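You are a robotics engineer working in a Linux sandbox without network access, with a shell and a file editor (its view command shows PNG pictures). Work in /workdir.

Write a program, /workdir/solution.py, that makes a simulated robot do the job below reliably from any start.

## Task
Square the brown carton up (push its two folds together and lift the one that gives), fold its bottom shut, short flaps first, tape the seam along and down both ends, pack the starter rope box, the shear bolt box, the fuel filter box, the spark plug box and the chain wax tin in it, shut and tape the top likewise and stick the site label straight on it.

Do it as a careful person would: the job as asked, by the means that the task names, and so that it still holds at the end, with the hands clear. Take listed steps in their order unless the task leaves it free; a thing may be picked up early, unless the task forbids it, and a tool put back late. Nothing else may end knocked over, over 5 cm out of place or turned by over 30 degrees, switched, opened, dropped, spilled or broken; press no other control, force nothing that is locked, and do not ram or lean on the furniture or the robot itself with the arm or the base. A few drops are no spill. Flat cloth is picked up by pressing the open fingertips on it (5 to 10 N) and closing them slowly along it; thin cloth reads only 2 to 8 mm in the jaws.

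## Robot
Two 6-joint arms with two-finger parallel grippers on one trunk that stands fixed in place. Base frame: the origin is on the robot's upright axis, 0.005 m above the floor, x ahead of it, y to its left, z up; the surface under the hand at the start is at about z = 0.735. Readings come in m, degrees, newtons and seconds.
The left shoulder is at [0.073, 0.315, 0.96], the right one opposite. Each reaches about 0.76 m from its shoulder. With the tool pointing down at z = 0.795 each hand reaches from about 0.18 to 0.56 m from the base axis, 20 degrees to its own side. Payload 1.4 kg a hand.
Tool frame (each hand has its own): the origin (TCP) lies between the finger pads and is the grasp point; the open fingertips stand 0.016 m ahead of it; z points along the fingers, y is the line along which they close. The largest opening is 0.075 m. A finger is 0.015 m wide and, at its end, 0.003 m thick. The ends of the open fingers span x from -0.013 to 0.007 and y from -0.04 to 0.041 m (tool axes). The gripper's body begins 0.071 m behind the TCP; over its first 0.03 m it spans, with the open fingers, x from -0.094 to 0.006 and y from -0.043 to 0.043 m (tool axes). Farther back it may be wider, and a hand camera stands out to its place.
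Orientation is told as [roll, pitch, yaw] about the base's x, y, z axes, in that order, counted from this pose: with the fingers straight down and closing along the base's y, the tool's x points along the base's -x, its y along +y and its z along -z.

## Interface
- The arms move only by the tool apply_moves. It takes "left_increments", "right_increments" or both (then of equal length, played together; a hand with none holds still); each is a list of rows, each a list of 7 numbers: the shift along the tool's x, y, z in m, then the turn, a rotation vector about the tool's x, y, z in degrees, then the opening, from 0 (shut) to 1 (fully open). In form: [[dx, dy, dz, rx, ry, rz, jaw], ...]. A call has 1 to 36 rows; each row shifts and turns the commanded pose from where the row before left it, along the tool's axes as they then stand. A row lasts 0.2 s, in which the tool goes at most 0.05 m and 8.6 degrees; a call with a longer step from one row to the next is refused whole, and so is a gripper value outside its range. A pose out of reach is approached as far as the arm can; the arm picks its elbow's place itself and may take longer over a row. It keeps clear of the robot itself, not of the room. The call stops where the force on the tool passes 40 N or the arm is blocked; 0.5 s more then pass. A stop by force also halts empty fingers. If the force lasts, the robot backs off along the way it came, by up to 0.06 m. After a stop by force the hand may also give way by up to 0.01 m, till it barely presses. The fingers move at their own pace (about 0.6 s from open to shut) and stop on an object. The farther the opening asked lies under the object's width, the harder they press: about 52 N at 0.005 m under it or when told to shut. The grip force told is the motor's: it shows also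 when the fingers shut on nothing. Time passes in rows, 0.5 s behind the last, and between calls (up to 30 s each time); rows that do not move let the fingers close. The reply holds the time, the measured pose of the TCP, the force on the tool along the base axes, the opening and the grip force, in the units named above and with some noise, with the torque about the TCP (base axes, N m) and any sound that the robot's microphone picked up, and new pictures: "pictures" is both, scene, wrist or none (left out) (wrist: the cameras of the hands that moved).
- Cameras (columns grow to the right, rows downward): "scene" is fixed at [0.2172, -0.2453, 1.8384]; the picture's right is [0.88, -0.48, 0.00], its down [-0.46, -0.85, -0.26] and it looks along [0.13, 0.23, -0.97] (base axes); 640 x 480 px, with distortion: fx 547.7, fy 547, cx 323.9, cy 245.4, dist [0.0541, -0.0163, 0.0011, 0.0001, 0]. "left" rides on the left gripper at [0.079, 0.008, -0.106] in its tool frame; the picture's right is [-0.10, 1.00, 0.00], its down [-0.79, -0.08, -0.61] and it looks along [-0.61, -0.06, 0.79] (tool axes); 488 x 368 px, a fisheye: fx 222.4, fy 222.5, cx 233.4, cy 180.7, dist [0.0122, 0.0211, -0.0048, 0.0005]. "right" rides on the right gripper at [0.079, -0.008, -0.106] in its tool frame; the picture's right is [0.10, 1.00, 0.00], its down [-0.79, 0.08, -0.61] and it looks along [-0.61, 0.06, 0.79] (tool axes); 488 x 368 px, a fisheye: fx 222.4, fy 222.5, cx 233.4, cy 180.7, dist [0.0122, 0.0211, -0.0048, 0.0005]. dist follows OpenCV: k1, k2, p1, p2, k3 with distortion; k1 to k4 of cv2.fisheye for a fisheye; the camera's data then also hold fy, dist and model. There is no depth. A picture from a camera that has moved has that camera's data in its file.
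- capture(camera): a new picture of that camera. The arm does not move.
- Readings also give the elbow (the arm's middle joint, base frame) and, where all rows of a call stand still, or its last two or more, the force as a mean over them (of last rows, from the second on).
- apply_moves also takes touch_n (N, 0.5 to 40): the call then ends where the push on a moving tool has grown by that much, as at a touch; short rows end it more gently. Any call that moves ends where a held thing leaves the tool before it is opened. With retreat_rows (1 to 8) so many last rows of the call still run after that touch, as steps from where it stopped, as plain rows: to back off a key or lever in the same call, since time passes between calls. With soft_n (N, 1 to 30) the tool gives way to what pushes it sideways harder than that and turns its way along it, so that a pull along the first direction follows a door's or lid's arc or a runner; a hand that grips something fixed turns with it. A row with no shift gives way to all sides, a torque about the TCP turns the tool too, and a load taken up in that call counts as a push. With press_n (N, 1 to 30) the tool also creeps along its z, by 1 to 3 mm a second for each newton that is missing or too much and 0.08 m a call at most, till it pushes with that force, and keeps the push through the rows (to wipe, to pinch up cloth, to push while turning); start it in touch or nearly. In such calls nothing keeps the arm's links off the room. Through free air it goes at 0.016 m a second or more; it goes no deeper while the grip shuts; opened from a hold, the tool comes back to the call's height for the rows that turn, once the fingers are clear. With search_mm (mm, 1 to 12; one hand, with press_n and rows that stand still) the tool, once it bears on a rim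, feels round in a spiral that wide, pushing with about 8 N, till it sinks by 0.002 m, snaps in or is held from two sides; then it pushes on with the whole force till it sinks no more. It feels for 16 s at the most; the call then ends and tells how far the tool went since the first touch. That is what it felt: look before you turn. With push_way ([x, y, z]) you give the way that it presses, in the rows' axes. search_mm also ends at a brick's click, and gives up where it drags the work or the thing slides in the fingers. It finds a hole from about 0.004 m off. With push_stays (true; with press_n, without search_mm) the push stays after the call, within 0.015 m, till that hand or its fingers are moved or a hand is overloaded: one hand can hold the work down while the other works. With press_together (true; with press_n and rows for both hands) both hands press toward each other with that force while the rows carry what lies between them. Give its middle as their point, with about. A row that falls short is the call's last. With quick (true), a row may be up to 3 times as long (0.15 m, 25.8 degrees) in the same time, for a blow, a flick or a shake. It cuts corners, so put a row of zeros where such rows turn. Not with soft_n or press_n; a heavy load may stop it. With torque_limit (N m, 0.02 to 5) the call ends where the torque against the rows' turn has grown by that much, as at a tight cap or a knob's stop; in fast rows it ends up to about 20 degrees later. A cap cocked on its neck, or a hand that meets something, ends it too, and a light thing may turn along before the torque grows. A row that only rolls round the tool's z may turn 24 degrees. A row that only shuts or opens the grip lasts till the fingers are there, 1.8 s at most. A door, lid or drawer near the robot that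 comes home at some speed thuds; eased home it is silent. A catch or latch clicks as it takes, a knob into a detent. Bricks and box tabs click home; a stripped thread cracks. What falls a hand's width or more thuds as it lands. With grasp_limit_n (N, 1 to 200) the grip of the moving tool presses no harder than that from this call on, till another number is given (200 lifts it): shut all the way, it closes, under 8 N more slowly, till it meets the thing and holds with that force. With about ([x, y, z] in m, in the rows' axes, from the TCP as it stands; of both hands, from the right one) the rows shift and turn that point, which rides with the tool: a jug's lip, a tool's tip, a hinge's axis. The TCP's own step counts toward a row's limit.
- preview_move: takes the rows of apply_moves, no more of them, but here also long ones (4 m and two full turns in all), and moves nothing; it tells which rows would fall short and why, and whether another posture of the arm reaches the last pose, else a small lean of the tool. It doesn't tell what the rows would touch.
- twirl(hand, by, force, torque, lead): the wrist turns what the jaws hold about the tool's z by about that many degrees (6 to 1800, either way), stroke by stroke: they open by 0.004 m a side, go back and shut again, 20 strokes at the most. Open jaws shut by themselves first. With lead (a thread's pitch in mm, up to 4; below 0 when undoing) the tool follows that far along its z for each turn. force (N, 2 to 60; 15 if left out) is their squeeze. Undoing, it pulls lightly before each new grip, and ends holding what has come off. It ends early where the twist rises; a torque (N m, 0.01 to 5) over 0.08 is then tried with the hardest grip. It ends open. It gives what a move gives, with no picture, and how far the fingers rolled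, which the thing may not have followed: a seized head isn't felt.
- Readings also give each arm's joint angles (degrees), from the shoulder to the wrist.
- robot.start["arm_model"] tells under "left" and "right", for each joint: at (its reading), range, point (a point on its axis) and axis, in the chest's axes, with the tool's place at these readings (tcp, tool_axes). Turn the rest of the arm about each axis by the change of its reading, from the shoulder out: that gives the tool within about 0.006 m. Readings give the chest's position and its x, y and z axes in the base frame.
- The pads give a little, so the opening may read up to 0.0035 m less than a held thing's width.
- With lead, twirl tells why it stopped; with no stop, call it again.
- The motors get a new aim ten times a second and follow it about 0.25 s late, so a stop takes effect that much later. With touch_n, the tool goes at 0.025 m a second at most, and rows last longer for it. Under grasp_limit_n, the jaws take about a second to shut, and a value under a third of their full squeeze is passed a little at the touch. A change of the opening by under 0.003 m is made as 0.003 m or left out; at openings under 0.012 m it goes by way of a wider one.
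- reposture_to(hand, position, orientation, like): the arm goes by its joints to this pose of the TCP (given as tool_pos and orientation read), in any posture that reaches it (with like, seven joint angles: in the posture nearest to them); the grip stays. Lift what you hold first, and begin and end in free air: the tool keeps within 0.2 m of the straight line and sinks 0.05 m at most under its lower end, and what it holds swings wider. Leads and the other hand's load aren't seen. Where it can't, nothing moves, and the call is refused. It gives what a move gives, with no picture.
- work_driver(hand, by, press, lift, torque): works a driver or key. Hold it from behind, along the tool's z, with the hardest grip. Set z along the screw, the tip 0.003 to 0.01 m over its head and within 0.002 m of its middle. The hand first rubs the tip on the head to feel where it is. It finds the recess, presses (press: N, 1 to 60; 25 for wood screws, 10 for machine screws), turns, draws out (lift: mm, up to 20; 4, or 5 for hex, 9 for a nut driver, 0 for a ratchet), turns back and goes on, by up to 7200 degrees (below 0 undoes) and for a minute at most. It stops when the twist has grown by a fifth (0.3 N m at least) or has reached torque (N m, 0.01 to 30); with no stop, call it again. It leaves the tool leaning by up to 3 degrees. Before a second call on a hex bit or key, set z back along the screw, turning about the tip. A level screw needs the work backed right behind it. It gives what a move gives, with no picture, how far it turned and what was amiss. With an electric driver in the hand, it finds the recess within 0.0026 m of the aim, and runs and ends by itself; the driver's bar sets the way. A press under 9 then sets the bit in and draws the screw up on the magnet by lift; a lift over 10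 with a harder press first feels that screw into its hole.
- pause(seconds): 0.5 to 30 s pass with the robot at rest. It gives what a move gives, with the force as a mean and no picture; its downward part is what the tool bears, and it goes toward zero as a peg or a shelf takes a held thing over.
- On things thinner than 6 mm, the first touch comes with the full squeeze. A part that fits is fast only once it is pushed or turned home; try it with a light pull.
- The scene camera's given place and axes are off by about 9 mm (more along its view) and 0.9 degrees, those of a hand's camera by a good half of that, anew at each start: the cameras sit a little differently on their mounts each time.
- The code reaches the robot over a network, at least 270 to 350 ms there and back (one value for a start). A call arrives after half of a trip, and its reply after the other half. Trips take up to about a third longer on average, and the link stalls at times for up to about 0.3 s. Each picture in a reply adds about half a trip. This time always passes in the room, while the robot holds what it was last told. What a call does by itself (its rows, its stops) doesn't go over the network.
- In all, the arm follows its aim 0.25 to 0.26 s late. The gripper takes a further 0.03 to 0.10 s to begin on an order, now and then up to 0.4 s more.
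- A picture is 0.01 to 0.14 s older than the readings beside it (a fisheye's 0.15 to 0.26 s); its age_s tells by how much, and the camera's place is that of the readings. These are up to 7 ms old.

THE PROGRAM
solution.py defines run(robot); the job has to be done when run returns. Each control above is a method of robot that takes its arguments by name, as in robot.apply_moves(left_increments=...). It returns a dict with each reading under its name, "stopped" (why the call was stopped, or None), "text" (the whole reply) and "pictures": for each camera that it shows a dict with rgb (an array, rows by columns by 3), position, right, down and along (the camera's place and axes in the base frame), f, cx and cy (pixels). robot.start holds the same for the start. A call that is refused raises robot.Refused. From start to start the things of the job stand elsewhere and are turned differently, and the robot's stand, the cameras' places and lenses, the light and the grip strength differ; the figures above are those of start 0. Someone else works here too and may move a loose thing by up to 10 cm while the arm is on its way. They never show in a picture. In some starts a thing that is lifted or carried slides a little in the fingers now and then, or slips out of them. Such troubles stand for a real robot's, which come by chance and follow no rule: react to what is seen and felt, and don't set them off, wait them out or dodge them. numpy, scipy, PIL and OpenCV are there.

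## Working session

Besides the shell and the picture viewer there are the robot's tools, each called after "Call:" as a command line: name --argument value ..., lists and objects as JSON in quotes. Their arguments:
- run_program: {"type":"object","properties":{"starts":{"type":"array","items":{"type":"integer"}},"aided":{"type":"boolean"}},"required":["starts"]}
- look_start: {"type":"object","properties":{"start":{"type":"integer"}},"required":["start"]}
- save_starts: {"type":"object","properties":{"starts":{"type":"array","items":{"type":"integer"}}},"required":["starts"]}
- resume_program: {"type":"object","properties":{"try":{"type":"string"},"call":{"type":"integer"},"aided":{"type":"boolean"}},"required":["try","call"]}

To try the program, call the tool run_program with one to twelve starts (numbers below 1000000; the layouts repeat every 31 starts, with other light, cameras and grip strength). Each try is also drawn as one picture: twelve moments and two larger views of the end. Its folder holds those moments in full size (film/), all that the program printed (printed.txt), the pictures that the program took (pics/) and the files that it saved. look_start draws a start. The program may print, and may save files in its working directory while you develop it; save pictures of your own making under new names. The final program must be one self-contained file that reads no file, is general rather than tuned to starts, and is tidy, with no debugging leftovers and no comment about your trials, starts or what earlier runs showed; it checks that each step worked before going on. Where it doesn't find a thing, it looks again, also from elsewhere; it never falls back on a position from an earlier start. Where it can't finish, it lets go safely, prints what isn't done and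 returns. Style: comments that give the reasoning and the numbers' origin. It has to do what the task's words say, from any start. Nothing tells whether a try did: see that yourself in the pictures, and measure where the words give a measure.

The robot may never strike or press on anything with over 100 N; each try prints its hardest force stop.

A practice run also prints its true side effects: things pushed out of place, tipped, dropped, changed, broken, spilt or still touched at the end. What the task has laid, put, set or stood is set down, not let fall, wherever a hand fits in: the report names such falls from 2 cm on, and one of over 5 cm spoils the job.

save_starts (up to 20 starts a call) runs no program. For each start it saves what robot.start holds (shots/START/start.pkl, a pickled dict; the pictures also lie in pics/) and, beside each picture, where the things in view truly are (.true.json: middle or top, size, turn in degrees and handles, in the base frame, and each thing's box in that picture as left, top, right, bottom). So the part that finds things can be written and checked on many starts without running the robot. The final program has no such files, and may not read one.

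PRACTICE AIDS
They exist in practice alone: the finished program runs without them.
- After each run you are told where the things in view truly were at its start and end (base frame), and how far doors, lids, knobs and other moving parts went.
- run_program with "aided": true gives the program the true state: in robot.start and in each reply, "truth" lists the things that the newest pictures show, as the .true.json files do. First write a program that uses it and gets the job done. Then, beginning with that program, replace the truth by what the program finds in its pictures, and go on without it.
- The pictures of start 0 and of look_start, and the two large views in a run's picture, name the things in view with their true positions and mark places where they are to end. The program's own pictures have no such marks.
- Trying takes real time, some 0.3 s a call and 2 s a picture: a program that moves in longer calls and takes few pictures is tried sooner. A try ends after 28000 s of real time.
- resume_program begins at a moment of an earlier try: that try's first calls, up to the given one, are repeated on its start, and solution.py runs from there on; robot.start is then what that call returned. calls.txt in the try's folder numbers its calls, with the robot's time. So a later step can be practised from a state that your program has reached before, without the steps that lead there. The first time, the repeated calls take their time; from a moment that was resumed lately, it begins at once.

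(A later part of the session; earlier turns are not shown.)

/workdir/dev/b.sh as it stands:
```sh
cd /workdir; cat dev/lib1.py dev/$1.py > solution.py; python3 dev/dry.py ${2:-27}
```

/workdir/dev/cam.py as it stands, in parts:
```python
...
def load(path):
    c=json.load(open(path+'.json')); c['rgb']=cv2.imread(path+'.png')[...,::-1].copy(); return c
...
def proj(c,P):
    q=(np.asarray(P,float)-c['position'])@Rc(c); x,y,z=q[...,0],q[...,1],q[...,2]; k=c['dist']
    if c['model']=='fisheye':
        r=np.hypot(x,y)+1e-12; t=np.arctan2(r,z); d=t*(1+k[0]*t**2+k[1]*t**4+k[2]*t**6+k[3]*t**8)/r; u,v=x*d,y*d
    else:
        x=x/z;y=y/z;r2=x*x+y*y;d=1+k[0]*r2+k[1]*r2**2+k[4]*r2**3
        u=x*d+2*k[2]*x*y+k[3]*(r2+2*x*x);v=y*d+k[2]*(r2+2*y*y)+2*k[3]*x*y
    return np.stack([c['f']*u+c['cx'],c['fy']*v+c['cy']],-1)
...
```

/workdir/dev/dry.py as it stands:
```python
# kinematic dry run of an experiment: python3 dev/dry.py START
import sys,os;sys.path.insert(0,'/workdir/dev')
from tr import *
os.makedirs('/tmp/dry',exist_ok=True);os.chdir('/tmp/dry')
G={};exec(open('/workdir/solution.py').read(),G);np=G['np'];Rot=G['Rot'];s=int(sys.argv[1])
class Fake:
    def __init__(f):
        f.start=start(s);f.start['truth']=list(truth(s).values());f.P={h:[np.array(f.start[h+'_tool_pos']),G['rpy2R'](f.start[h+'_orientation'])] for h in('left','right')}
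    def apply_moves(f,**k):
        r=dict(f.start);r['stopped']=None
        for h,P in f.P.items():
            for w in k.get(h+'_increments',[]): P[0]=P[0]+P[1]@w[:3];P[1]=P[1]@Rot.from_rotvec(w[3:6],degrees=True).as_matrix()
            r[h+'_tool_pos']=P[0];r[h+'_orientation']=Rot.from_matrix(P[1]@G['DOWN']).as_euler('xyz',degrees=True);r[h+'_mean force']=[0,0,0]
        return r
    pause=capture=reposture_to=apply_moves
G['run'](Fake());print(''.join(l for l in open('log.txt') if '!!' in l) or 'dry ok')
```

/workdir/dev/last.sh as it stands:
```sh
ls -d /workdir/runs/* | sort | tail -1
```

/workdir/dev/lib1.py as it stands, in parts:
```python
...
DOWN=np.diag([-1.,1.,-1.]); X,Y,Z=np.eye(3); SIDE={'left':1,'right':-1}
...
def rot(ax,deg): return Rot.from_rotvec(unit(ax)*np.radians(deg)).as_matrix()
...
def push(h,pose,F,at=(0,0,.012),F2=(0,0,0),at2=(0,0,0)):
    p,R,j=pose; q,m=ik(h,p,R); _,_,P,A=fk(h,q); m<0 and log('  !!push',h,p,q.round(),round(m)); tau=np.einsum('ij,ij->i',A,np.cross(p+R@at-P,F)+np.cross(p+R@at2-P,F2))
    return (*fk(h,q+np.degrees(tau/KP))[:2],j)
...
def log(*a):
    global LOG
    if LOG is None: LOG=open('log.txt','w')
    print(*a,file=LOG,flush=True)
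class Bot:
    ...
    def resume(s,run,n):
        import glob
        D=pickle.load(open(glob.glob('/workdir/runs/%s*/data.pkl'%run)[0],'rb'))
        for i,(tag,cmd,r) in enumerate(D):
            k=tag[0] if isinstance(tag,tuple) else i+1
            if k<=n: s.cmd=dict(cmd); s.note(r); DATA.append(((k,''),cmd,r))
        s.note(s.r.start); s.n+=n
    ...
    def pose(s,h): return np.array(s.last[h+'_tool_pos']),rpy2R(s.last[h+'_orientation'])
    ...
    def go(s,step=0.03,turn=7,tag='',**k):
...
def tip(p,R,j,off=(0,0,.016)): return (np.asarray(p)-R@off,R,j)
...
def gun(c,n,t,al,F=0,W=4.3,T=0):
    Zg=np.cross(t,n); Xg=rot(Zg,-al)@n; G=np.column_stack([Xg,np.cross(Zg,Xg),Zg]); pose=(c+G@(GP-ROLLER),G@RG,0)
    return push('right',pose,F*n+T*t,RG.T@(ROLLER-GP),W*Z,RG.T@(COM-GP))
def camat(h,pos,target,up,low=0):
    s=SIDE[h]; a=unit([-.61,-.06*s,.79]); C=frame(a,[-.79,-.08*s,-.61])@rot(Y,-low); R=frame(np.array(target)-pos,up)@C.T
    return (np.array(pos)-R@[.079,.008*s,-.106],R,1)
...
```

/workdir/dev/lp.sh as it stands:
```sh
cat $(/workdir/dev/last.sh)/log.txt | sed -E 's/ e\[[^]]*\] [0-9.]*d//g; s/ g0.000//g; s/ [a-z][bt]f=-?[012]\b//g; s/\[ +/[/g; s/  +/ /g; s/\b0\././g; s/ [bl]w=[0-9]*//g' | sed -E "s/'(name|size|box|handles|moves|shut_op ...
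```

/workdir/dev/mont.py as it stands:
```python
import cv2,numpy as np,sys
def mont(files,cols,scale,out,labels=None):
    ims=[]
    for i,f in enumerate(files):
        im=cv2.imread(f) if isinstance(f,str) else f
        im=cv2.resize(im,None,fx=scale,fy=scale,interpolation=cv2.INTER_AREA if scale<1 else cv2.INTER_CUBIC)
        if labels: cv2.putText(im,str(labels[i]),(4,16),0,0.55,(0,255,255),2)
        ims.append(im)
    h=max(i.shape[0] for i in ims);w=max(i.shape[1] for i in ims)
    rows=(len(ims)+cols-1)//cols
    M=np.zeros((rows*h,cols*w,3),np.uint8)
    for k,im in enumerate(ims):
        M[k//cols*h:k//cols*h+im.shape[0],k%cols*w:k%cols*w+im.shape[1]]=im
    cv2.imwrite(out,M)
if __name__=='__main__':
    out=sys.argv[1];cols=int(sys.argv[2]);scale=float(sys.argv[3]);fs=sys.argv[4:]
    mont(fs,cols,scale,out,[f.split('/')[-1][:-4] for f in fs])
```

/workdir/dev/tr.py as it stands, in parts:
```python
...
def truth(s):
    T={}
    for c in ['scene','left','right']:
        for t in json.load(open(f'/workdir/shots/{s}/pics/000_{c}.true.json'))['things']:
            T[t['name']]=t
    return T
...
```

Call:
resume_program --try "030_start27" --call 89 --aided true

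```text
start 27: the program ran to its end; ended at 229 s after 3 calls; force stops 0; side effects: sp plug on the floor; sp carton front bottom is still touched; sp gun is still touched; picture: runs/031_start27/film.png
truly, at the start (base frame, m): brown carton middle [0.522, 0.052, 0.736], turned -84.0 degrees; starter rope box middle [0.53, 0.295, 0.746], turned -68.0 degrees; brown carton inside top [0.478, 0.047, 0.813], turned -84.0 degrees; shear bolt box middle [0.501, 0.492, 0.749], turned 57.0 degrees; fuel filter box middle [0.413, 0.349, 0.753], turned -27.0 degrees; spark plug box middle [0.375, 0.026, 0.747], turned 103.0 degrees; chain wax tin middle [0.483, -0.448, 0.752], turned -67.0 degrees; site label middle [0.669, 0.297, 0.809], turned -93.0 degrees; red tape gun middle [0.55, -0.296, 0.763], turned 11.0 degrees; brown carton right bottom flap middle [0.457, -0.141, 0.739], turned to -0.0 degrees (shut 90.0, open 0.0); brown carton back bottom flap middle [0.449, -0.106, 0.745], turned to 0.0 degrees (shut 90.0, open 0.0); brown carton right wall middle [0.542, -0.132, 0.739], turned to 2.0 degrees (shut 90.0, open 0.0); brown carton back wall middle [0.538, -0.097, 0.745], turned to 178.0 degrees (shut 90.0, open 0.0)
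truly, at the end (base frame, m): brown carton middle [0.461, 0.006, 0.861], turned -166.0 degrees; starter rope box middle [0.517, 0.29, 0.746], turned -69.0 degrees; brown carton inside top [0.48, -0.069, 0.904], turned -166.0 degrees; shear bolt box middle [0.501, 0.492, 0.749], turned 57.0 degrees; fuel filter box middle [0.413, 0.349, 0.753], turned -27.0 degrees; spark plug box middle [0.297, 0.184, 0.007], turned 50.0 degrees; chain wax tin middle [0.483, -0.448, 0.752], turned -67.0 degrees; site label middle [0.669, 0.297, 0.809], turned -93.0 degrees; brown carton front bottom flap middle [0.47, -0.032, 0.91], turned to 90.9 degrees (shut 90.0, open 0.0); brown carton right bottom flap middle [0.406, -0.088, 0.902], turned to 96.0 degrees (shut 90.0, open 0.0); red tape gun middle [0.457, -0.087, 1.095], turned 1.0 degrees; brown carton back bottom flap middle [0.487, -0.116, 0.932], turned to 53.1 degrees (shut 90.0, open 0.0); brown carton right wall middle [0.369, -0.096, 0.859], turned to 88.3 degrees (shut 90.0, open 0.0); brown carton left bottom flap middle [0.55, -0.051, 0.897], turned to 104.9 degrees (shut 90.0, open 0.0); brown carton back wall middle [0.494, -0.144, 0.858], turned to 91.7 degrees (shut 90.0, open 0.0); brown carton front top flap middle [0.46, 0.008, 0.772], turned to -1.3 degrees (shut 90.0, open 0.0)
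truly, parts that move: brown carton right bottom flap turns from 90 (shut) to 0 (open) degrees: -0 at the start, -0 to 96 on the way, 96 at the end; brown carton back bottom flap turns from 90 (shut) to 0 (open) degrees: 0 at the start, 0 to 90.4 on the way, 53.1 at the end; brown carton right wall turns from 90 (shut) to 0 (open) degrees: 2 at the start, 2 to 88.3 on the way, 88.3 at the end; brown carton back wall turns from 90 (shut) to 0 (open) degrees: 178 at the start, 91.7 to 178 on the way, 91.7 at the end; brown carton front bottom flap turns from 90 (shut) to 0 (open) degrees: 90.5 at the start, 51.6 to 90.9 on the way, 90.9 at the end; brown carton left bottom flap turns from 90 (shut) to 0 (open) degrees: 95.4 at the start, 95.3 to 104.9 on the way, 104.9 at the end; brown carton left wall turns from 90 (shut) to 0 (open) degrees: 87.4 at the start, 87.4 to 87.7 on the way, 87.7 at the end; brown carton front top flap turns from 90 (shut) to 0 (open) degrees: 4 at the start, -1.3 to 4 on the way, -1.3 at the end
```

```bash
cd /workdir; bash dev/lp.sh; python3 dev/sm.py -c left,right,scene -l 9 -n 3 -p .53,-.05,.93 -w .35 -s 488
```

```text
#90 press t=223 |l p[.427 -.049 .93 ] F[2 3 16] |r p[.428 -.076 1.098] F[1 -4 16] g0.022 bbf=53 fbf=90 lbf=99 rbf=92 rw=87 in=[.479, -.062, .905] -166.0
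 [.48, -.069, 1.091] 9.0 92 [.957, 1.226] []
#91 pull t=226 |l p[.426 -.051 .93 ] F[-1 2 15] |r p[.414 -.08 1.097] F[11 1 18] g0.022 bbf=53 fbf=90 lbf=100 rbf=93 rw=87 in=[.48, -.065, .904] -166.0
 [.47, -.077, 1.093] 4.0 91 [.965, 1.222] []
#92 pull t=228 |l p[.427 -.054 .93 ] F[-3 -1 14] |r p[.4 -.087 1.097] F[14 4 15] g0.022 bbf=53 fbf=90 lbf=104 rbf=95 rw=88 in=[.48, -.069, .904] -166.0
 [.457, -.087, 1.095] 1.0 90 [.973, 1.217] []
```

View /workdir/v/a.png

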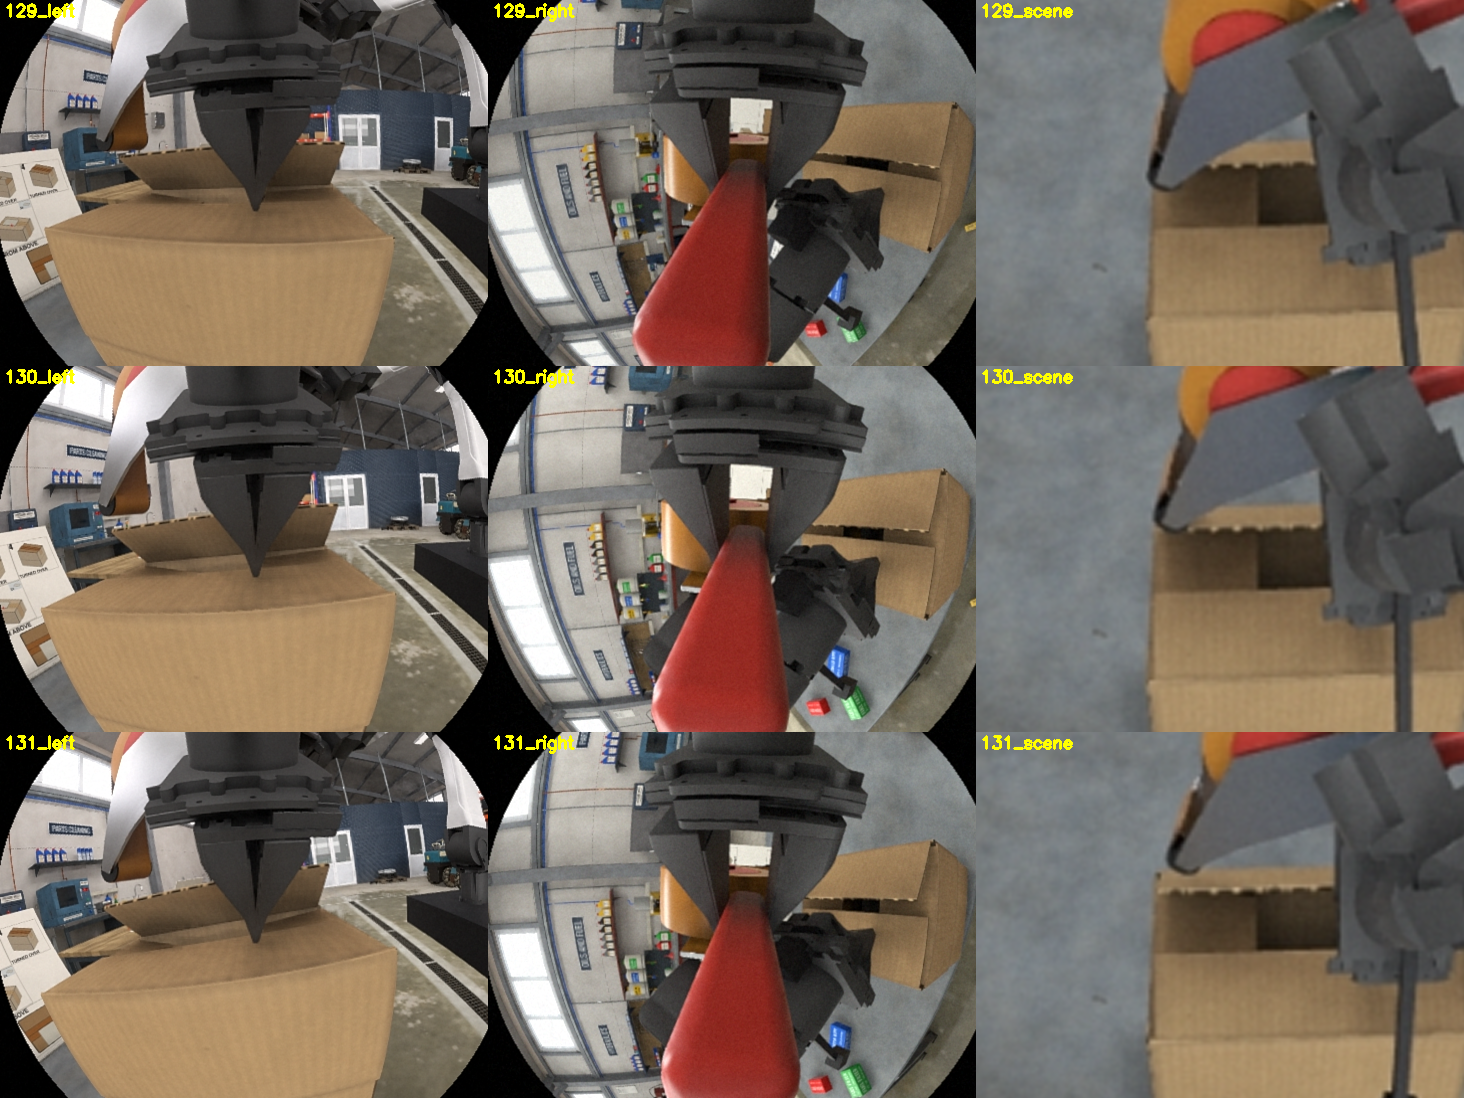

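```bash
cd /workdir; ls v | head -80; for r in 003 004 005 006 012 013 014 015 016 017; do echo $r $(ls runs/$r*/pics/*.png | wc -l); done; cat dev/e5.py dev/e6.py
```

```text
a.png
b.png
m1.png
m2.png
sign.png
003 18
004 35
005 7
006 33
012 27
013 18
014 21
015 23
016 20
017 6
def run(robot):
    b=Bot(robot); g=b.T['red tape gun']; G=rot(Z,g['yaw']); o=np.array(g['centre']); z0=.734
    u=rot(Z,-84)@X; v=np.cross(Z,u); A=np.array([.478,.047,z0])+.045*v-.11*u
    p=o+G@GP; R=G@RG; hd=o+G@[.12,-.04,0]
    def gl(): g=b.T['red tape gun']; log('    gun',g['centre'],g['yaw'],g['tilt'],g['foot_top_z'])
    b.go(right=[(p+.15*Z,R,.7),(p+.08*Z,R,.7)],tag='above')
    b.go(right=(p-.005*Z,R,.7),step=.015,tag='down')
    b.go(right=(None,None,0),tag='shut')
    t=-rot(Z,10)@v; c=A+.11*u+.04*v+.024*Z
    cam=camat('left',[.36,.3,.93],[.5,.04,.76],Z,25)
    b.go(right=[(p+.25*Z,R,0),gun(c+.06*Z,-Z,t,-50)],left=cam,tag='over',pictures='both'); gl()
    for al,F,d in ((-50,8,1),(-30,12,-1)):
        b.go(right=gun(c+.01*Z,-Z,t,al),step=.01)
        b.go(right=[gun(c,-Z,t,al,F)]*8,left=cam,step=.008,tag='touch',pictures='scene'); gl()
        b.go(right=[gun(c+.08*t*d,-Z,t,al,F)]*2,left=cam,step=.005,tag='pull',pictures='both'); gl(); c=c+.08*t*d
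        b.go(right=[gun(c+.03*Z,-Z,t,al)]*2,left=cam,step=.008,tag='lift',pictures='both'); gl()
def run(robot):
    b=Bot(robot); g=b.T['red tape gun']; G=rot(Z,g['yaw']); o=np.array(g['centre']); z0=.734
    p=o+G@GP; R=G@RG
    b.go(right=[(p+.15*Z,R,.7),(p+.08*Z,R,.7)],tag='above')
    b.go(right=(p-.005*Z,R,.7),step=.015,tag='down')
    b.go(right=(None,None,0),tag='shut')
    L=(np.array([.5,.0,1.02]),rot(Z,-70)@rot(Y,-45)@DOWN,1); cp=L[0]+L[1]@[.079,.008,-.106]
    c=L[0]+L[1]@[.07,.0,-.01]
    b.go(right=(p+.15*Z,R,0),left=L)
    for G in (rot(Z,65)@rot(Y,10),rot(Z,65)@rot(Y,10)@rot(X,-45),rot(Z,45)@rot(Y,10)@rot(X,30)):
        b.go(right=[gun(c-.04*Z,G[:,0],-G[:,1],0),gun(c-.0*Z,G[:,0],-G[:,1],0)],tag='show'); b.look('left'); log(b.T['red tape gun'])
```

```bash
cd /workdir; python3 dev/sm.py -r 017 -c left -l 3 -n 3 -s 620; python3 - <<'E'
import sys,glob;sys.path.insert(0,'dev')
from cam import *; from tr import *; from mont import mont
ims=[]
for r,s in(('003',0),('004',21),('006',21)):
    g=truth(s)['red tape gun'];o=np.array(g['centre']);a=np.radians(g['yaw']);ex=np.array([np.cos(a),np.sin(a),0]);ey=np.array([-ex[1],ex[0],0])
    for f in sorted(glob.glob('runs/%s*/pics/*_right.png'%r)):
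        c=load(f[:-4]);P=o+.12*ex-.04*ey;d=np.linalg.norm(P-c['position']);uv=proj(c,P)
        if d<.3 and 30<uv[0]<460 and 30<uv[1]<340: print(f,d,uv); ims.append(c['rgb'][::-1,::-1,::-1].copy())
mont(ims[:6],3,1,'v/b.png')
E
```

```text
runs/003_start0/pics/001_right.png 0.2945922222401436 [219.30141514 201.68610936]
runs/003_start0/pics/004_right.png 0.1753622585511649 [236.62906941  79.45303484]
runs/003_start0/pics/006_right.png 0.23173817445536105 [219.90856849 168.34638504]
runs/003_start0/pics/007_right.png 0.20606652650447344 [248.32521667 187.20206414]
runs/003_start0/pics/009_right.png 0.2072864920809667 [213.85544488 143.81822869]
runs/004_start21/pics/002_right.png 0.2642235648381254 [ 99.11311429 292.70722842]
runs/004_start21/pics/009_right.png 0.26334721352642027 [ 77.43131858 311.88206799]
runs/004_start21/pics/010_right.png 0.26546421018454586 [ 74.70488232 319.55129204]
runs/004_start21/pics/011_right.png 0.2681494913797769 [ 75.34717032 322.40141516]
runs/004_start21/pics/012_right.png 0.27407982850335494 [ 79.33179081 312.0187302 ]
runs/004_start21/pics/013_right.png 0.28345870458137123 [ 79.03114591 298.09145624]
runs/004_start21/pics/014_right.png 0.29401120258249186 [ 71.00084149 286.85387743]
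runs/006_start21/pics/002_right.png 0.2680219804138139 [ 82.58013211 290.72666117]
runs/006_start21/pics/004_right.png 0.2827984671005019 [ 56.25774783 305.69466636]
runs/006_start21/pics/005_right.png 0.28999508616306646 [ 61.9797005  301.01517421]
runs/006_start21/pics/006_right.png 0.2974267495649519 [ 63.39897029 293.37151977]
```

View /workdir/v/a.png

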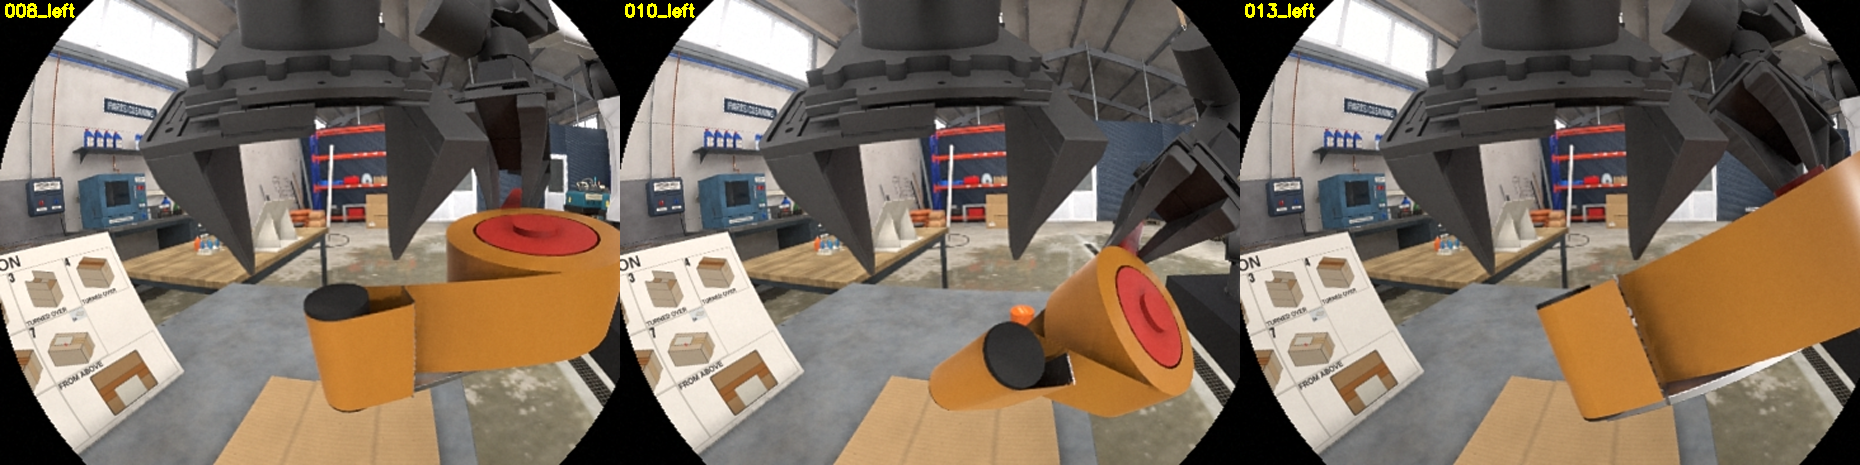

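View /workdir/v/b.png

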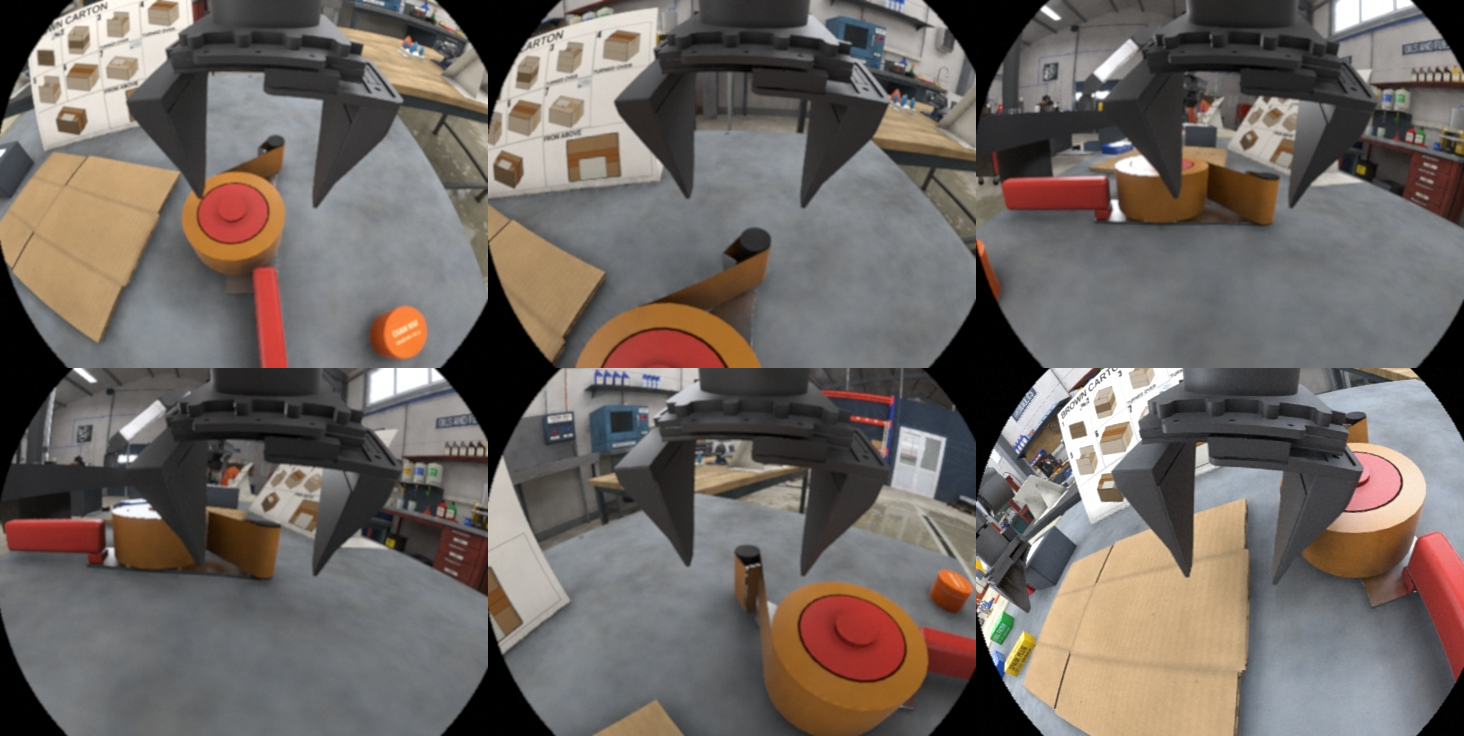

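```bash
cd /workdir
cat > dev/e18.py <<'E'
def run(robot):
    b=Bot(robot); b.resume('030',89); z0=.734
    t=-rot(Z,14)@X; w=rot(Z,14)@Y; c=np.array([.477,-.066,z0+.1775])
    s=c+.016*Z-.07*t+.02*w; N=(None,None,None)
    def G(tag,*P): b.go(right=list(P),left=N,step=.006,tag=tag,pictures='both'); g=b.T['red tape gun']; log('   ',g['centre'],g['yaw'],g.get('tilt'),g.get('foot_top_z'),[n for n in b.seen if 'tape' in n and 'gun' not in n])
    p,R,j=b.cmd['left']
    b.go(right=gun(s+.07*Z,-Z,t,-50,0))
    b.go(left=[(b.pose('left')[0]+.03*Z+.01*w,b.pose('left')[1],0),(p+.12*Z+.07*w,R,0),camat('left',c+.22*w+.09*Z+.03*t,c-.05*t,Z,22)],step=.01)
    G('over',gun(s+.06*Z,-Z,t,-50,0))
    G('press',gun(s+.045*Z,-Z,t,-50,0),gun(s+.025*Z,-Z,t,-50,6),gun(s,-Z,t,-50,12),gun(s,-Z,t,-50,17))
    G('pull',gun(s+.04*t,-Z,t,-50,17,T=2))
    G('pull',gun(s+.1*t,-Z,t,-50,17,T=2))
E
bash dev/b.sh e18
```

```text
  !!IK left  57 118 [0.223 0.511 1.036] [-45.   6.  86.  88.  91. -45.] 0
```

Call:
resume_program --try "030_start27" --call 89 --aided true

```text
start 27: the program ran to its end; ended at 243 s after 7 calls; force stops 0; side effects: sp plug on the floor; sp gun is still touched; picture: runs/032_start27/film.png
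truly, at the start (base frame, m): brown carton middle [0.522, 0.052, 0.736], turned -84.0 degrees; starter rope box middle [0.53, 0.295, 0.746], turned -68.0 degrees; brown carton inside top [0.478, 0.047, 0.813], turned -84.0 degrees; shear bolt box middle [0.501, 0.492, 0.749], turned 57.0 degrees; fuel filter box middle [0.413, 0.349, 0.753], turned -27.0 degrees; spark plug box middle [0.375, 0.026, 0.747], turned 103.0 degrees; chain wax tin middle [0.483, -0.448, 0.752], turned -67.0 degrees; site label middle [0.669, 0.297, 0.809], turned -93.0 degrees; red tape gun middle [0.55, -0.296, 0.763], turned 11.0 degrees; brown carton right bottom flap middle [0.457, -0.141, 0.739], turned to -0.0 degrees (shut 90.0, open 0.0); brown carton back bottom flap middle [0.449, -0.106, 0.745], turned to 0.0 degrees (shut 90.0, open 0.0); brown carton right wall middle [0.542, -0.132, 0.739], turned to 2.0 degrees (shut 90.0, open 0.0); brown carton back wall middle [0.538, -0.097, 0.745], turned to 178.0 degrees (shut 90.0, open 0.0)
truly, at the end (base frame, m): brown carton middle [0.447, 0.028, 0.861], turned -167.0 degrees; starter rope box middle [0.517, 0.29, 0.746], turned -69.0 degrees; brown carton inside top [0.464, -0.047, 0.905], turned -167.0 degrees; shear bolt box middle [0.501, 0.492, 0.749], turned 57.0 degrees; fuel filter box middle [0.413, 0.349, 0.753], turned -27.0 degrees; spark plug box middle [0.297, 0.184, 0.007], turned 50.0 degrees; chain wax tin middle [0.483, -0.448, 0.752], turned -67.0 degrees; site label middle [0.669, 0.297, 0.809], turned -93.0 degrees; red tape gun middle [0.374, -0.079, 1.051], turned 7.0 degrees; brown carton front bottom flap middle [0.455, -0.009, 0.915], turned to 84.5 degrees (shut 90.0, open 0.0); brown carton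 left bottom flap middle [0.533, -0.029, 0.904], turned to 95.4 degrees (shut 90.0, open 0.0); brown carton back bottom flap middle [0.467, -0.086, 0.911], turned to 90.4 degrees (shut 90.0, open 0.0); brown carton right bottom flap middle [0.39, -0.066, 0.907], turned to 90.9 degrees (shut 90.0, open 0.0); brown carton left wall middle [0.57, -0.022, 0.861], turned to 87.4 degrees (shut 90.0, open 0.0); brown carton back wall middle [0.475, -0.123, 0.861], turned to 92.6 degrees (shut 90.0, open 0.0); brown carton right wall middle [0.352, -0.073, 0.861], turned to 87.4 degrees (shut 90.0, open 0.0)
truly, parts that move: brown carton right bottom flap turns from 90 (shut) to 0 (open) degrees: -0 at the start, -0 to 91.7 on the way, 90.9 at the end; brown carton back bottom flap turns from 90 (shut) to 0 (open) degrees: 0 at the start, 0 to 90.4 on the way, 90.4 at the end; brown carton right wall turns from 90 (shut) to 0 (open) degrees: 2 at the start, 2 to 87.7 on the way, 87.4 at the end; brown carton back wall turns from 90 (shut) to 0 (open) degrees: 178 at the start, 92.3 to 178 on the way, 92.6 at the end; brown carton front bottom flap turns from 90 (shut) to 0 (open) degrees: 90.5 at the start, 53.2 to 90.5 on the way, 84.5 at the end; brown carton left bottom flap turns from 90 (shut) to 0 (open) degrees: 96 at the start, 95.4 to 96 on the way, 95.4 at the end; brown carton left wall turns from 90 (shut) to 0 (open) degrees: 87.7 at the start, 87.4 to 87.7 on the way, 87.4 at the end
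```

```bash
cd /workdir; bash dev/lp.sh; python3 dev/sm.py -c left,scene -l 8 -n 4 -p .5,-.05,.93 -w .35 -s 440
```

```text
#90 t=218 |r p[.425 -.071 1.134] F[2 -4 -5] g0.022 
#92 t=227 |l p[.467 .029 1.004] F[2 0 3] g0.075 
#93 over t=228 |l p[.467 .029 1.004] F[2 -2 2] g0.075 |r p[.419 -.061 1.137] F[3 0 -2] g0.022 bbf=53 fbf=53 lbf=95 rbf=90 rw=87 in=[.465, -.05, .905] -167.0
 [.469, -.052, 1.112] 10.0 89 [.962, 1.262] []
#94 press t=236 |l p[.467 .029 1.004] F[2 -2 1] g0.075 |r p[.42 -.065 1.073] F[-3 -2 14] g0.022 bbf=90 fbf=84 lbf=95 rbf=90 rw=87 in=[.464, -.046, .905] -167.0
 [.469, -.058, 1.056] 7.0 88 [.907, 1.205] []
#95 pull t=239 |l p[.467 .029 1.004] F[1 0 0] g0.075 |r p[.383 -.072 1.066] F[3 0 11] g0.023 bbf=90 fbf=84 lbf=95 rbf=90 rw=87 in=[.464, -.047, .905] -167.0
 [.434, -.065, 1.051] 7.0 87 [.907, 1.196] []
#96 pull t=243 |l p[.467 .029 1.004] F[2 -2 1] g0.075 |r p[.324 -.086 1.065] F[2 1 11] g0.023 bbf=90 fbf=84 lbf=95 rbf=90 rw=87 in=[.464, -.047, .905] -167.0
 [.374, -.079, 1.051] 7.0 87 [.907, 1.195] []
```

View /workdir/v/a.png

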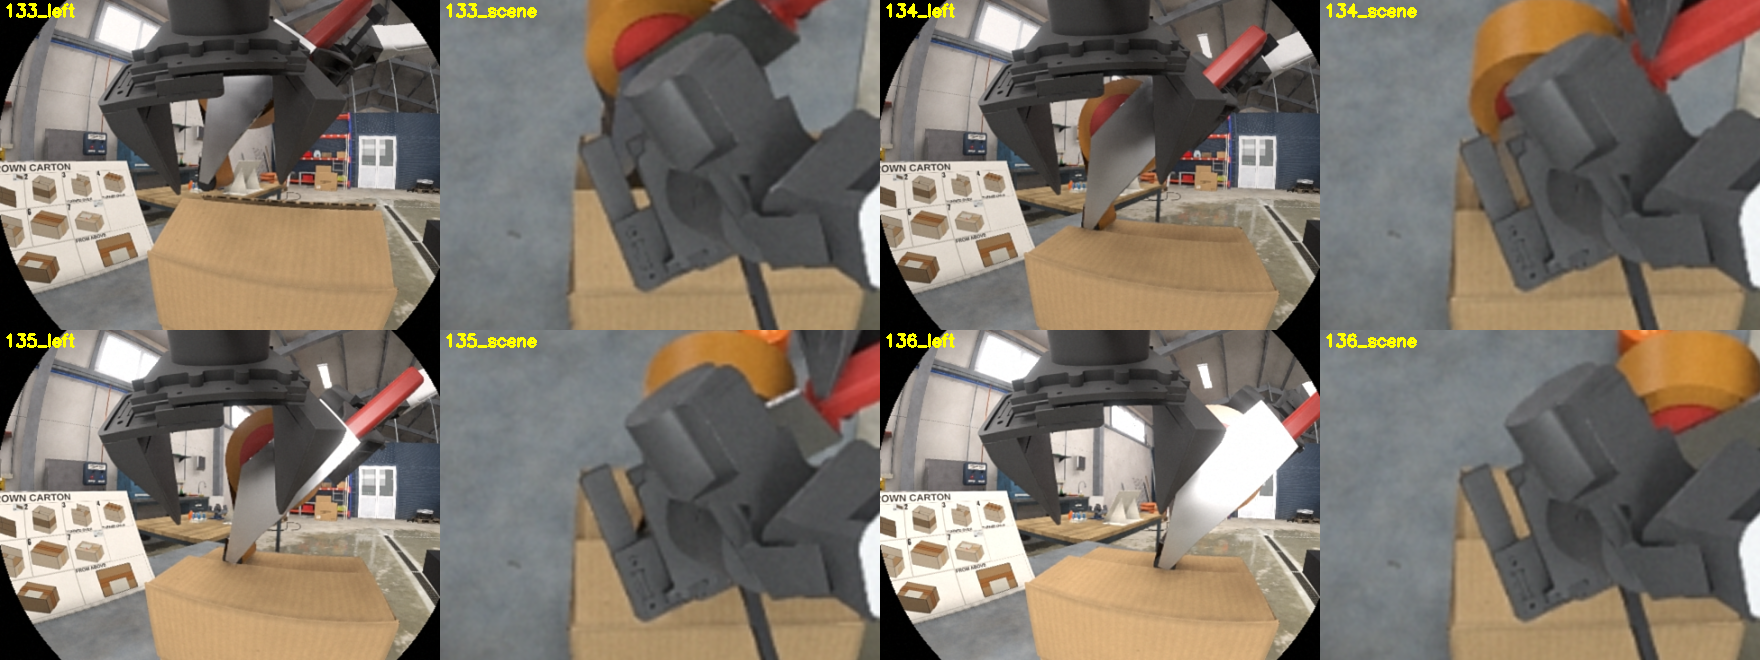

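```bash
cd /workdir; cat > dev/e18.py <<'E'
def run(robot):
    b=Bot(robot); b.resume('032',96); z0=.734
    t=-rot(Z,13)@X; w=rot(Z,13)@Y; c=np.array([.461,-.0475,z0+.1775])
    s=c+.016*Z+.022*w; N=(None,None,None)
    def G(tag,*P): b.go(right=list(P),left=N,step=.006,tag=tag,pictures='both'); g=b.T['red tape gun']; log('   ',g['centre'],g['yaw'],g.get('tilt'),g.get('foot_top_z'),[n for n in b.seen if 'tape' in n and 'gun' not in n])
    b.go(left=camat('left',c+.26*w+.2*Z+.03*t,c,Z,25),step=.02,pictures='both')
    G('lift',gun(s+.02*t+.06*Z-.02*w,-Z,t,-50,0))
    s=s-.09*t
    G('over',gun(s+.06*Z,-Z,t,-50,0))
    G('press',gun(s+.045*Z,-Z,t,-50,0),gun(s+.025*Z,-Z,t,-50,6),gun(s,-Z,t,-50,12),gun(s,-Z,t,-50,19))
    G('pull',gun(s+.1*t,-Z,t,-50,19,T=2))
E
bash dev/b.sh e18
```

```text
dry ok
```

Call:
resume_program --try "032_start27" --call 96 --aided true

```text
start 27: the program ran to its end; ended at 273 s after 6 calls; force stops 0; side effects: sp plug on the floor; sp gun is still touched; picture: runs/033_start27/film.png
truly, at the start (base frame, m): brown carton middle [0.522, 0.052, 0.736], turned -84.0 degrees; starter rope box middle [0.53, 0.295, 0.746], turned -68.0 degrees; brown carton inside top [0.478, 0.047, 0.813], turned -84.0 degrees; shear bolt box middle [0.501, 0.492, 0.749], turned 57.0 degrees; fuel filter box middle [0.413, 0.349, 0.753], turned -27.0 degrees; spark plug box middle [0.375, 0.026, 0.747], turned 103.0 degrees; chain wax tin middle [0.483, -0.448, 0.752], turned -67.0 degrees; site label middle [0.669, 0.297, 0.809], turned -93.0 degrees; red tape gun middle [0.55, -0.296, 0.763], turned 11.0 degrees; brown carton right bottom flap middle [0.457, -0.141, 0.739], turned to -0.0 degrees (shut 90.0, open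 0.0); brown carton back bottom flap middle [0.449, -0.106, 0.745], turned to 0.0 degrees (shut 90.0, open 0.0); brown carton right wall middle [0.542, -0.132, 0.739], turned to 2.0 degrees (shut 90.0, open 0.0); brown carton back wall middle [0.538, -0.097, 0.745], turned to 178.0 degrees (shut 90.0, open 0.0)
truly, at the end (base frame, m): brown carton middle [0.448, 0.023, 0.861], turned -167.0 degrees; starter rope box middle [0.517, 0.29, 0.746], turned -69.0 degrees; brown carton inside top [0.465, -0.051, 0.905], turned -167.0 degrees; shear bolt box middle [0.501, 0.492, 0.749], turned 57.0 degrees; fuel filter box middle [0.413, 0.349, 0.753], turned -27.0 degrees; spark plug box middle [0.297, 0.184, 0.007], turned 50.0 degrees; chain wax tin middle [0.483, -0.448, 0.752], turned -67.0 degrees; site label middle [0.669, 0.297, 0.809], turned -93.0 degrees; red tape gun middle [0.37, -0.053, 1.052], turned 7.0 degrees; brown carton right bottom flap middle [0.391, -0.071, 0.906], turned to 91.3 degrees (shut 90.0, open 0.0); brown carton front bottom flap middle [0.457, -0.014, 0.911], turned to 90.5 degrees (shut 90.0, open 0.0); brown carton back bottom flap middle [0.47, -0.099, 0.935], turned to 51.5 degrees (shut 90.0, open 0.0); brown carton right wall middle [0.353, -0.078, 0.861], turned to 87.4 degrees (shut 90.0, open 0.0); brown carton left bottom flap middle [0.534, -0.034, 0.904], turned to 95.4 degrees (shut 90.0, open 0.0); brown carton back wall middle [0.477, -0.128, 0.86], turned to 92.6 degrees (shut 90.0, open 0.0); brown carton left wall middle [0.571, -0.026, 0.861], turned to 87.4 degrees (shut 90.0, open 0.0)
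truly, parts that move: brown carton right bottom flap turns from 90 (shut) to 0 (open) degrees: -0 at the start, -0 to 91.7 on the way, 91.3 at the end; brown carton back bottom flap turns from 90 (shut) to 0 (open) degrees: 0 at the start, 0 to 90.4 on the way, 51.5 at the end; brown carton right wall turns from 90 (shut) to 0 (open) degrees: 2 at the start, 2 to 87.7 on the way, 87.4 at the end; brown carton back wall turns from 90 (shut) to 0 (open) degrees: 178 at the start, 92.3 to 178 on the way, 92.6 at the end; brown carton front bottom flap turns from 90 (shut) to 0 (open) degrees: 90.5 at the start, 53.2 to 90.5 on the way, 90.5 at the end; brown carton left bottom flap turns from 90 (shut) to 0 (open) degrees: 96 at the start, 95.4 to 96 on the way, 95.4 at the end; brown carton left wall turns from 90 (shut) to 0 (open) degrees: 87.7 at the start, 87.4 to 87.7 on the way, 87.4 at the end; brown carton front top flap turns from 90 (shut) to 0 (open) degrees: 1.9 at the start, 1.9 to 1.9 on the way, 1.9 at the end
```

```bash
cd /workdir; bash dev/lp.sh; python3 dev/sm.py -c left,scene -l 10 -n 4 -p .5,-.05,.93 -w .35 -s 440
```

```text
#97 t=245 |l p[.414 .078 1.083] F[-1 0 -1] g0.075 bbf=90 fbf=84 lbf=95 rbf=90 rw=87 in=[.464, -.047, .905] -167.0
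#98 lift t=252 |l p[.414 .078 1.083] F[-4 1 -4] g0.075 |r p[.317 -.081 1.133] F[-2 -1 -5] g0.022 bbf=53 fbf=53 lbf=95 rbf=90 rw=87 in=[.464, -.047, .905] -167.0
 [.365, -.075, 1.109] 6.0 87 [.959, 1.259] []
#99 over t=257 |l p[.414 .078 1.083] F[-4 1 -3] g0.075 |r p[.417 -.038 1.136] F[-4 -1 -6] g0.022 bbf=53 fbf=53 lbf=95 rbf=90 rw=87 in=[.465, -.05, .905] -167.0
 [.465, -.031, 1.113] 8.0 88 [.964, 1.262] []
#101 press t=267 |l p[.414 .078 1.083] F[-4 1 -3] g0.075 |r p[.417 -.037 1.069] F[-2 -1 16] g0.022 bbf=51 fbf=90 lbf=95 rbf=90 rw=87 in=[.465, -.051, .905] -167.0
 [.465, -.029, 1.056] 7.0 88 [.907, 1.205] []
#102 pull t=272 |l p[.414 .078 1.083] F[-3 0 -2] g0.075 |r p[.321 -.059 1.062] F[2 0 11] g0.023 bbf=51 fbf=90 lbf=95 rbf=91 rw=87 in=[.465, -.051, .905] -167.0
 [.37, -.053, 1.052] 7.0 88 [.907, 1.197] []
```

View /workdir/v/a.png

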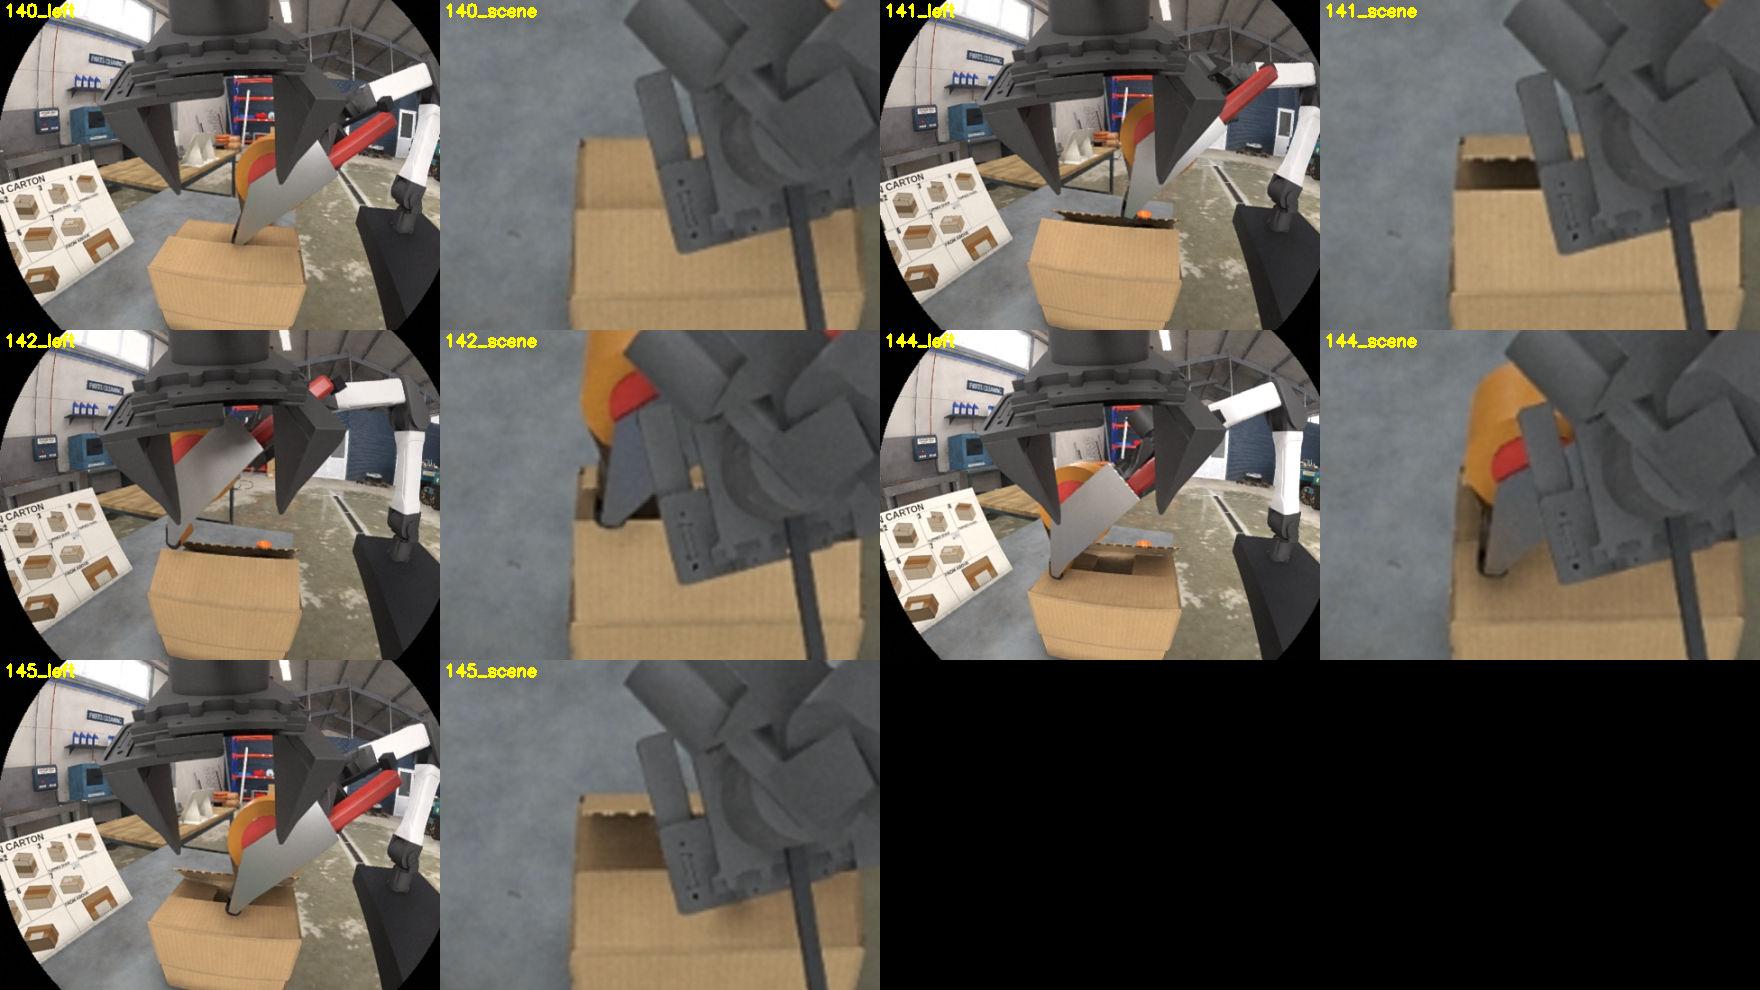

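```bash
cd /workdir; cat > dev/e18.py <<'E'
def run(robot):
    b=Bot(robot); b.resume('033',102); z0=.734
    t=-rot(Z,13)@X; w=rot(Z,13)@Y; c=np.array([.462,-.052,z0+.1775])
    s=c+.012*w; N=(None,None,None)
    def H(h,d,z,pitch=45,fh=0,fv=0,along=0,j=0,x=0):
        s=SIDE[h]; i=-s*w
        return push(h,tip(c+along*t-d*i+z*Z,rot(Z,-s*60)@rot(Y,-pitch)@DOWN,j,(x,0,.016)),fh*i-fv*Z,(0,0,.016))
    def G(tag,*P): b.go(right=list(P),left=N,step=.008,tag=tag,pictures='both'); g=b.T['red tape gun']; log('   ',g['centre'],g['yaw'],g.get('tilt'),g.get('foot_top_z'),[n for n in b.seen if 'tape' in n and 'gun' not in n])
    b.go(left=[H('left',.06,.06,55,0,0,-.03),H('left',.04,.01,55,0,0,-.03),H('left',.04,.004,55,0,14,-.03)],step=.012)
    G('over',gun(s+.01*w+.01*t+.08*Z,-Z,t,-50,0),gun(s-.15*t+.08*Z,-Z,t,-45,0),gun(s-.145*t-.04*Z,-Z,t,-45,0))
    G('press',*[gun(s-.126*t-.04*Z,t,Z,-135,6)]*3)
    G('up',gun(s-.126*t-.005*Z,t,Z,-135,6,T=2))
    G('off',gun(s-.14*t+.03*Z,t,Z,-135,0,T=2))
E
bash dev/b.sh e18
```

```text
dry ok
```

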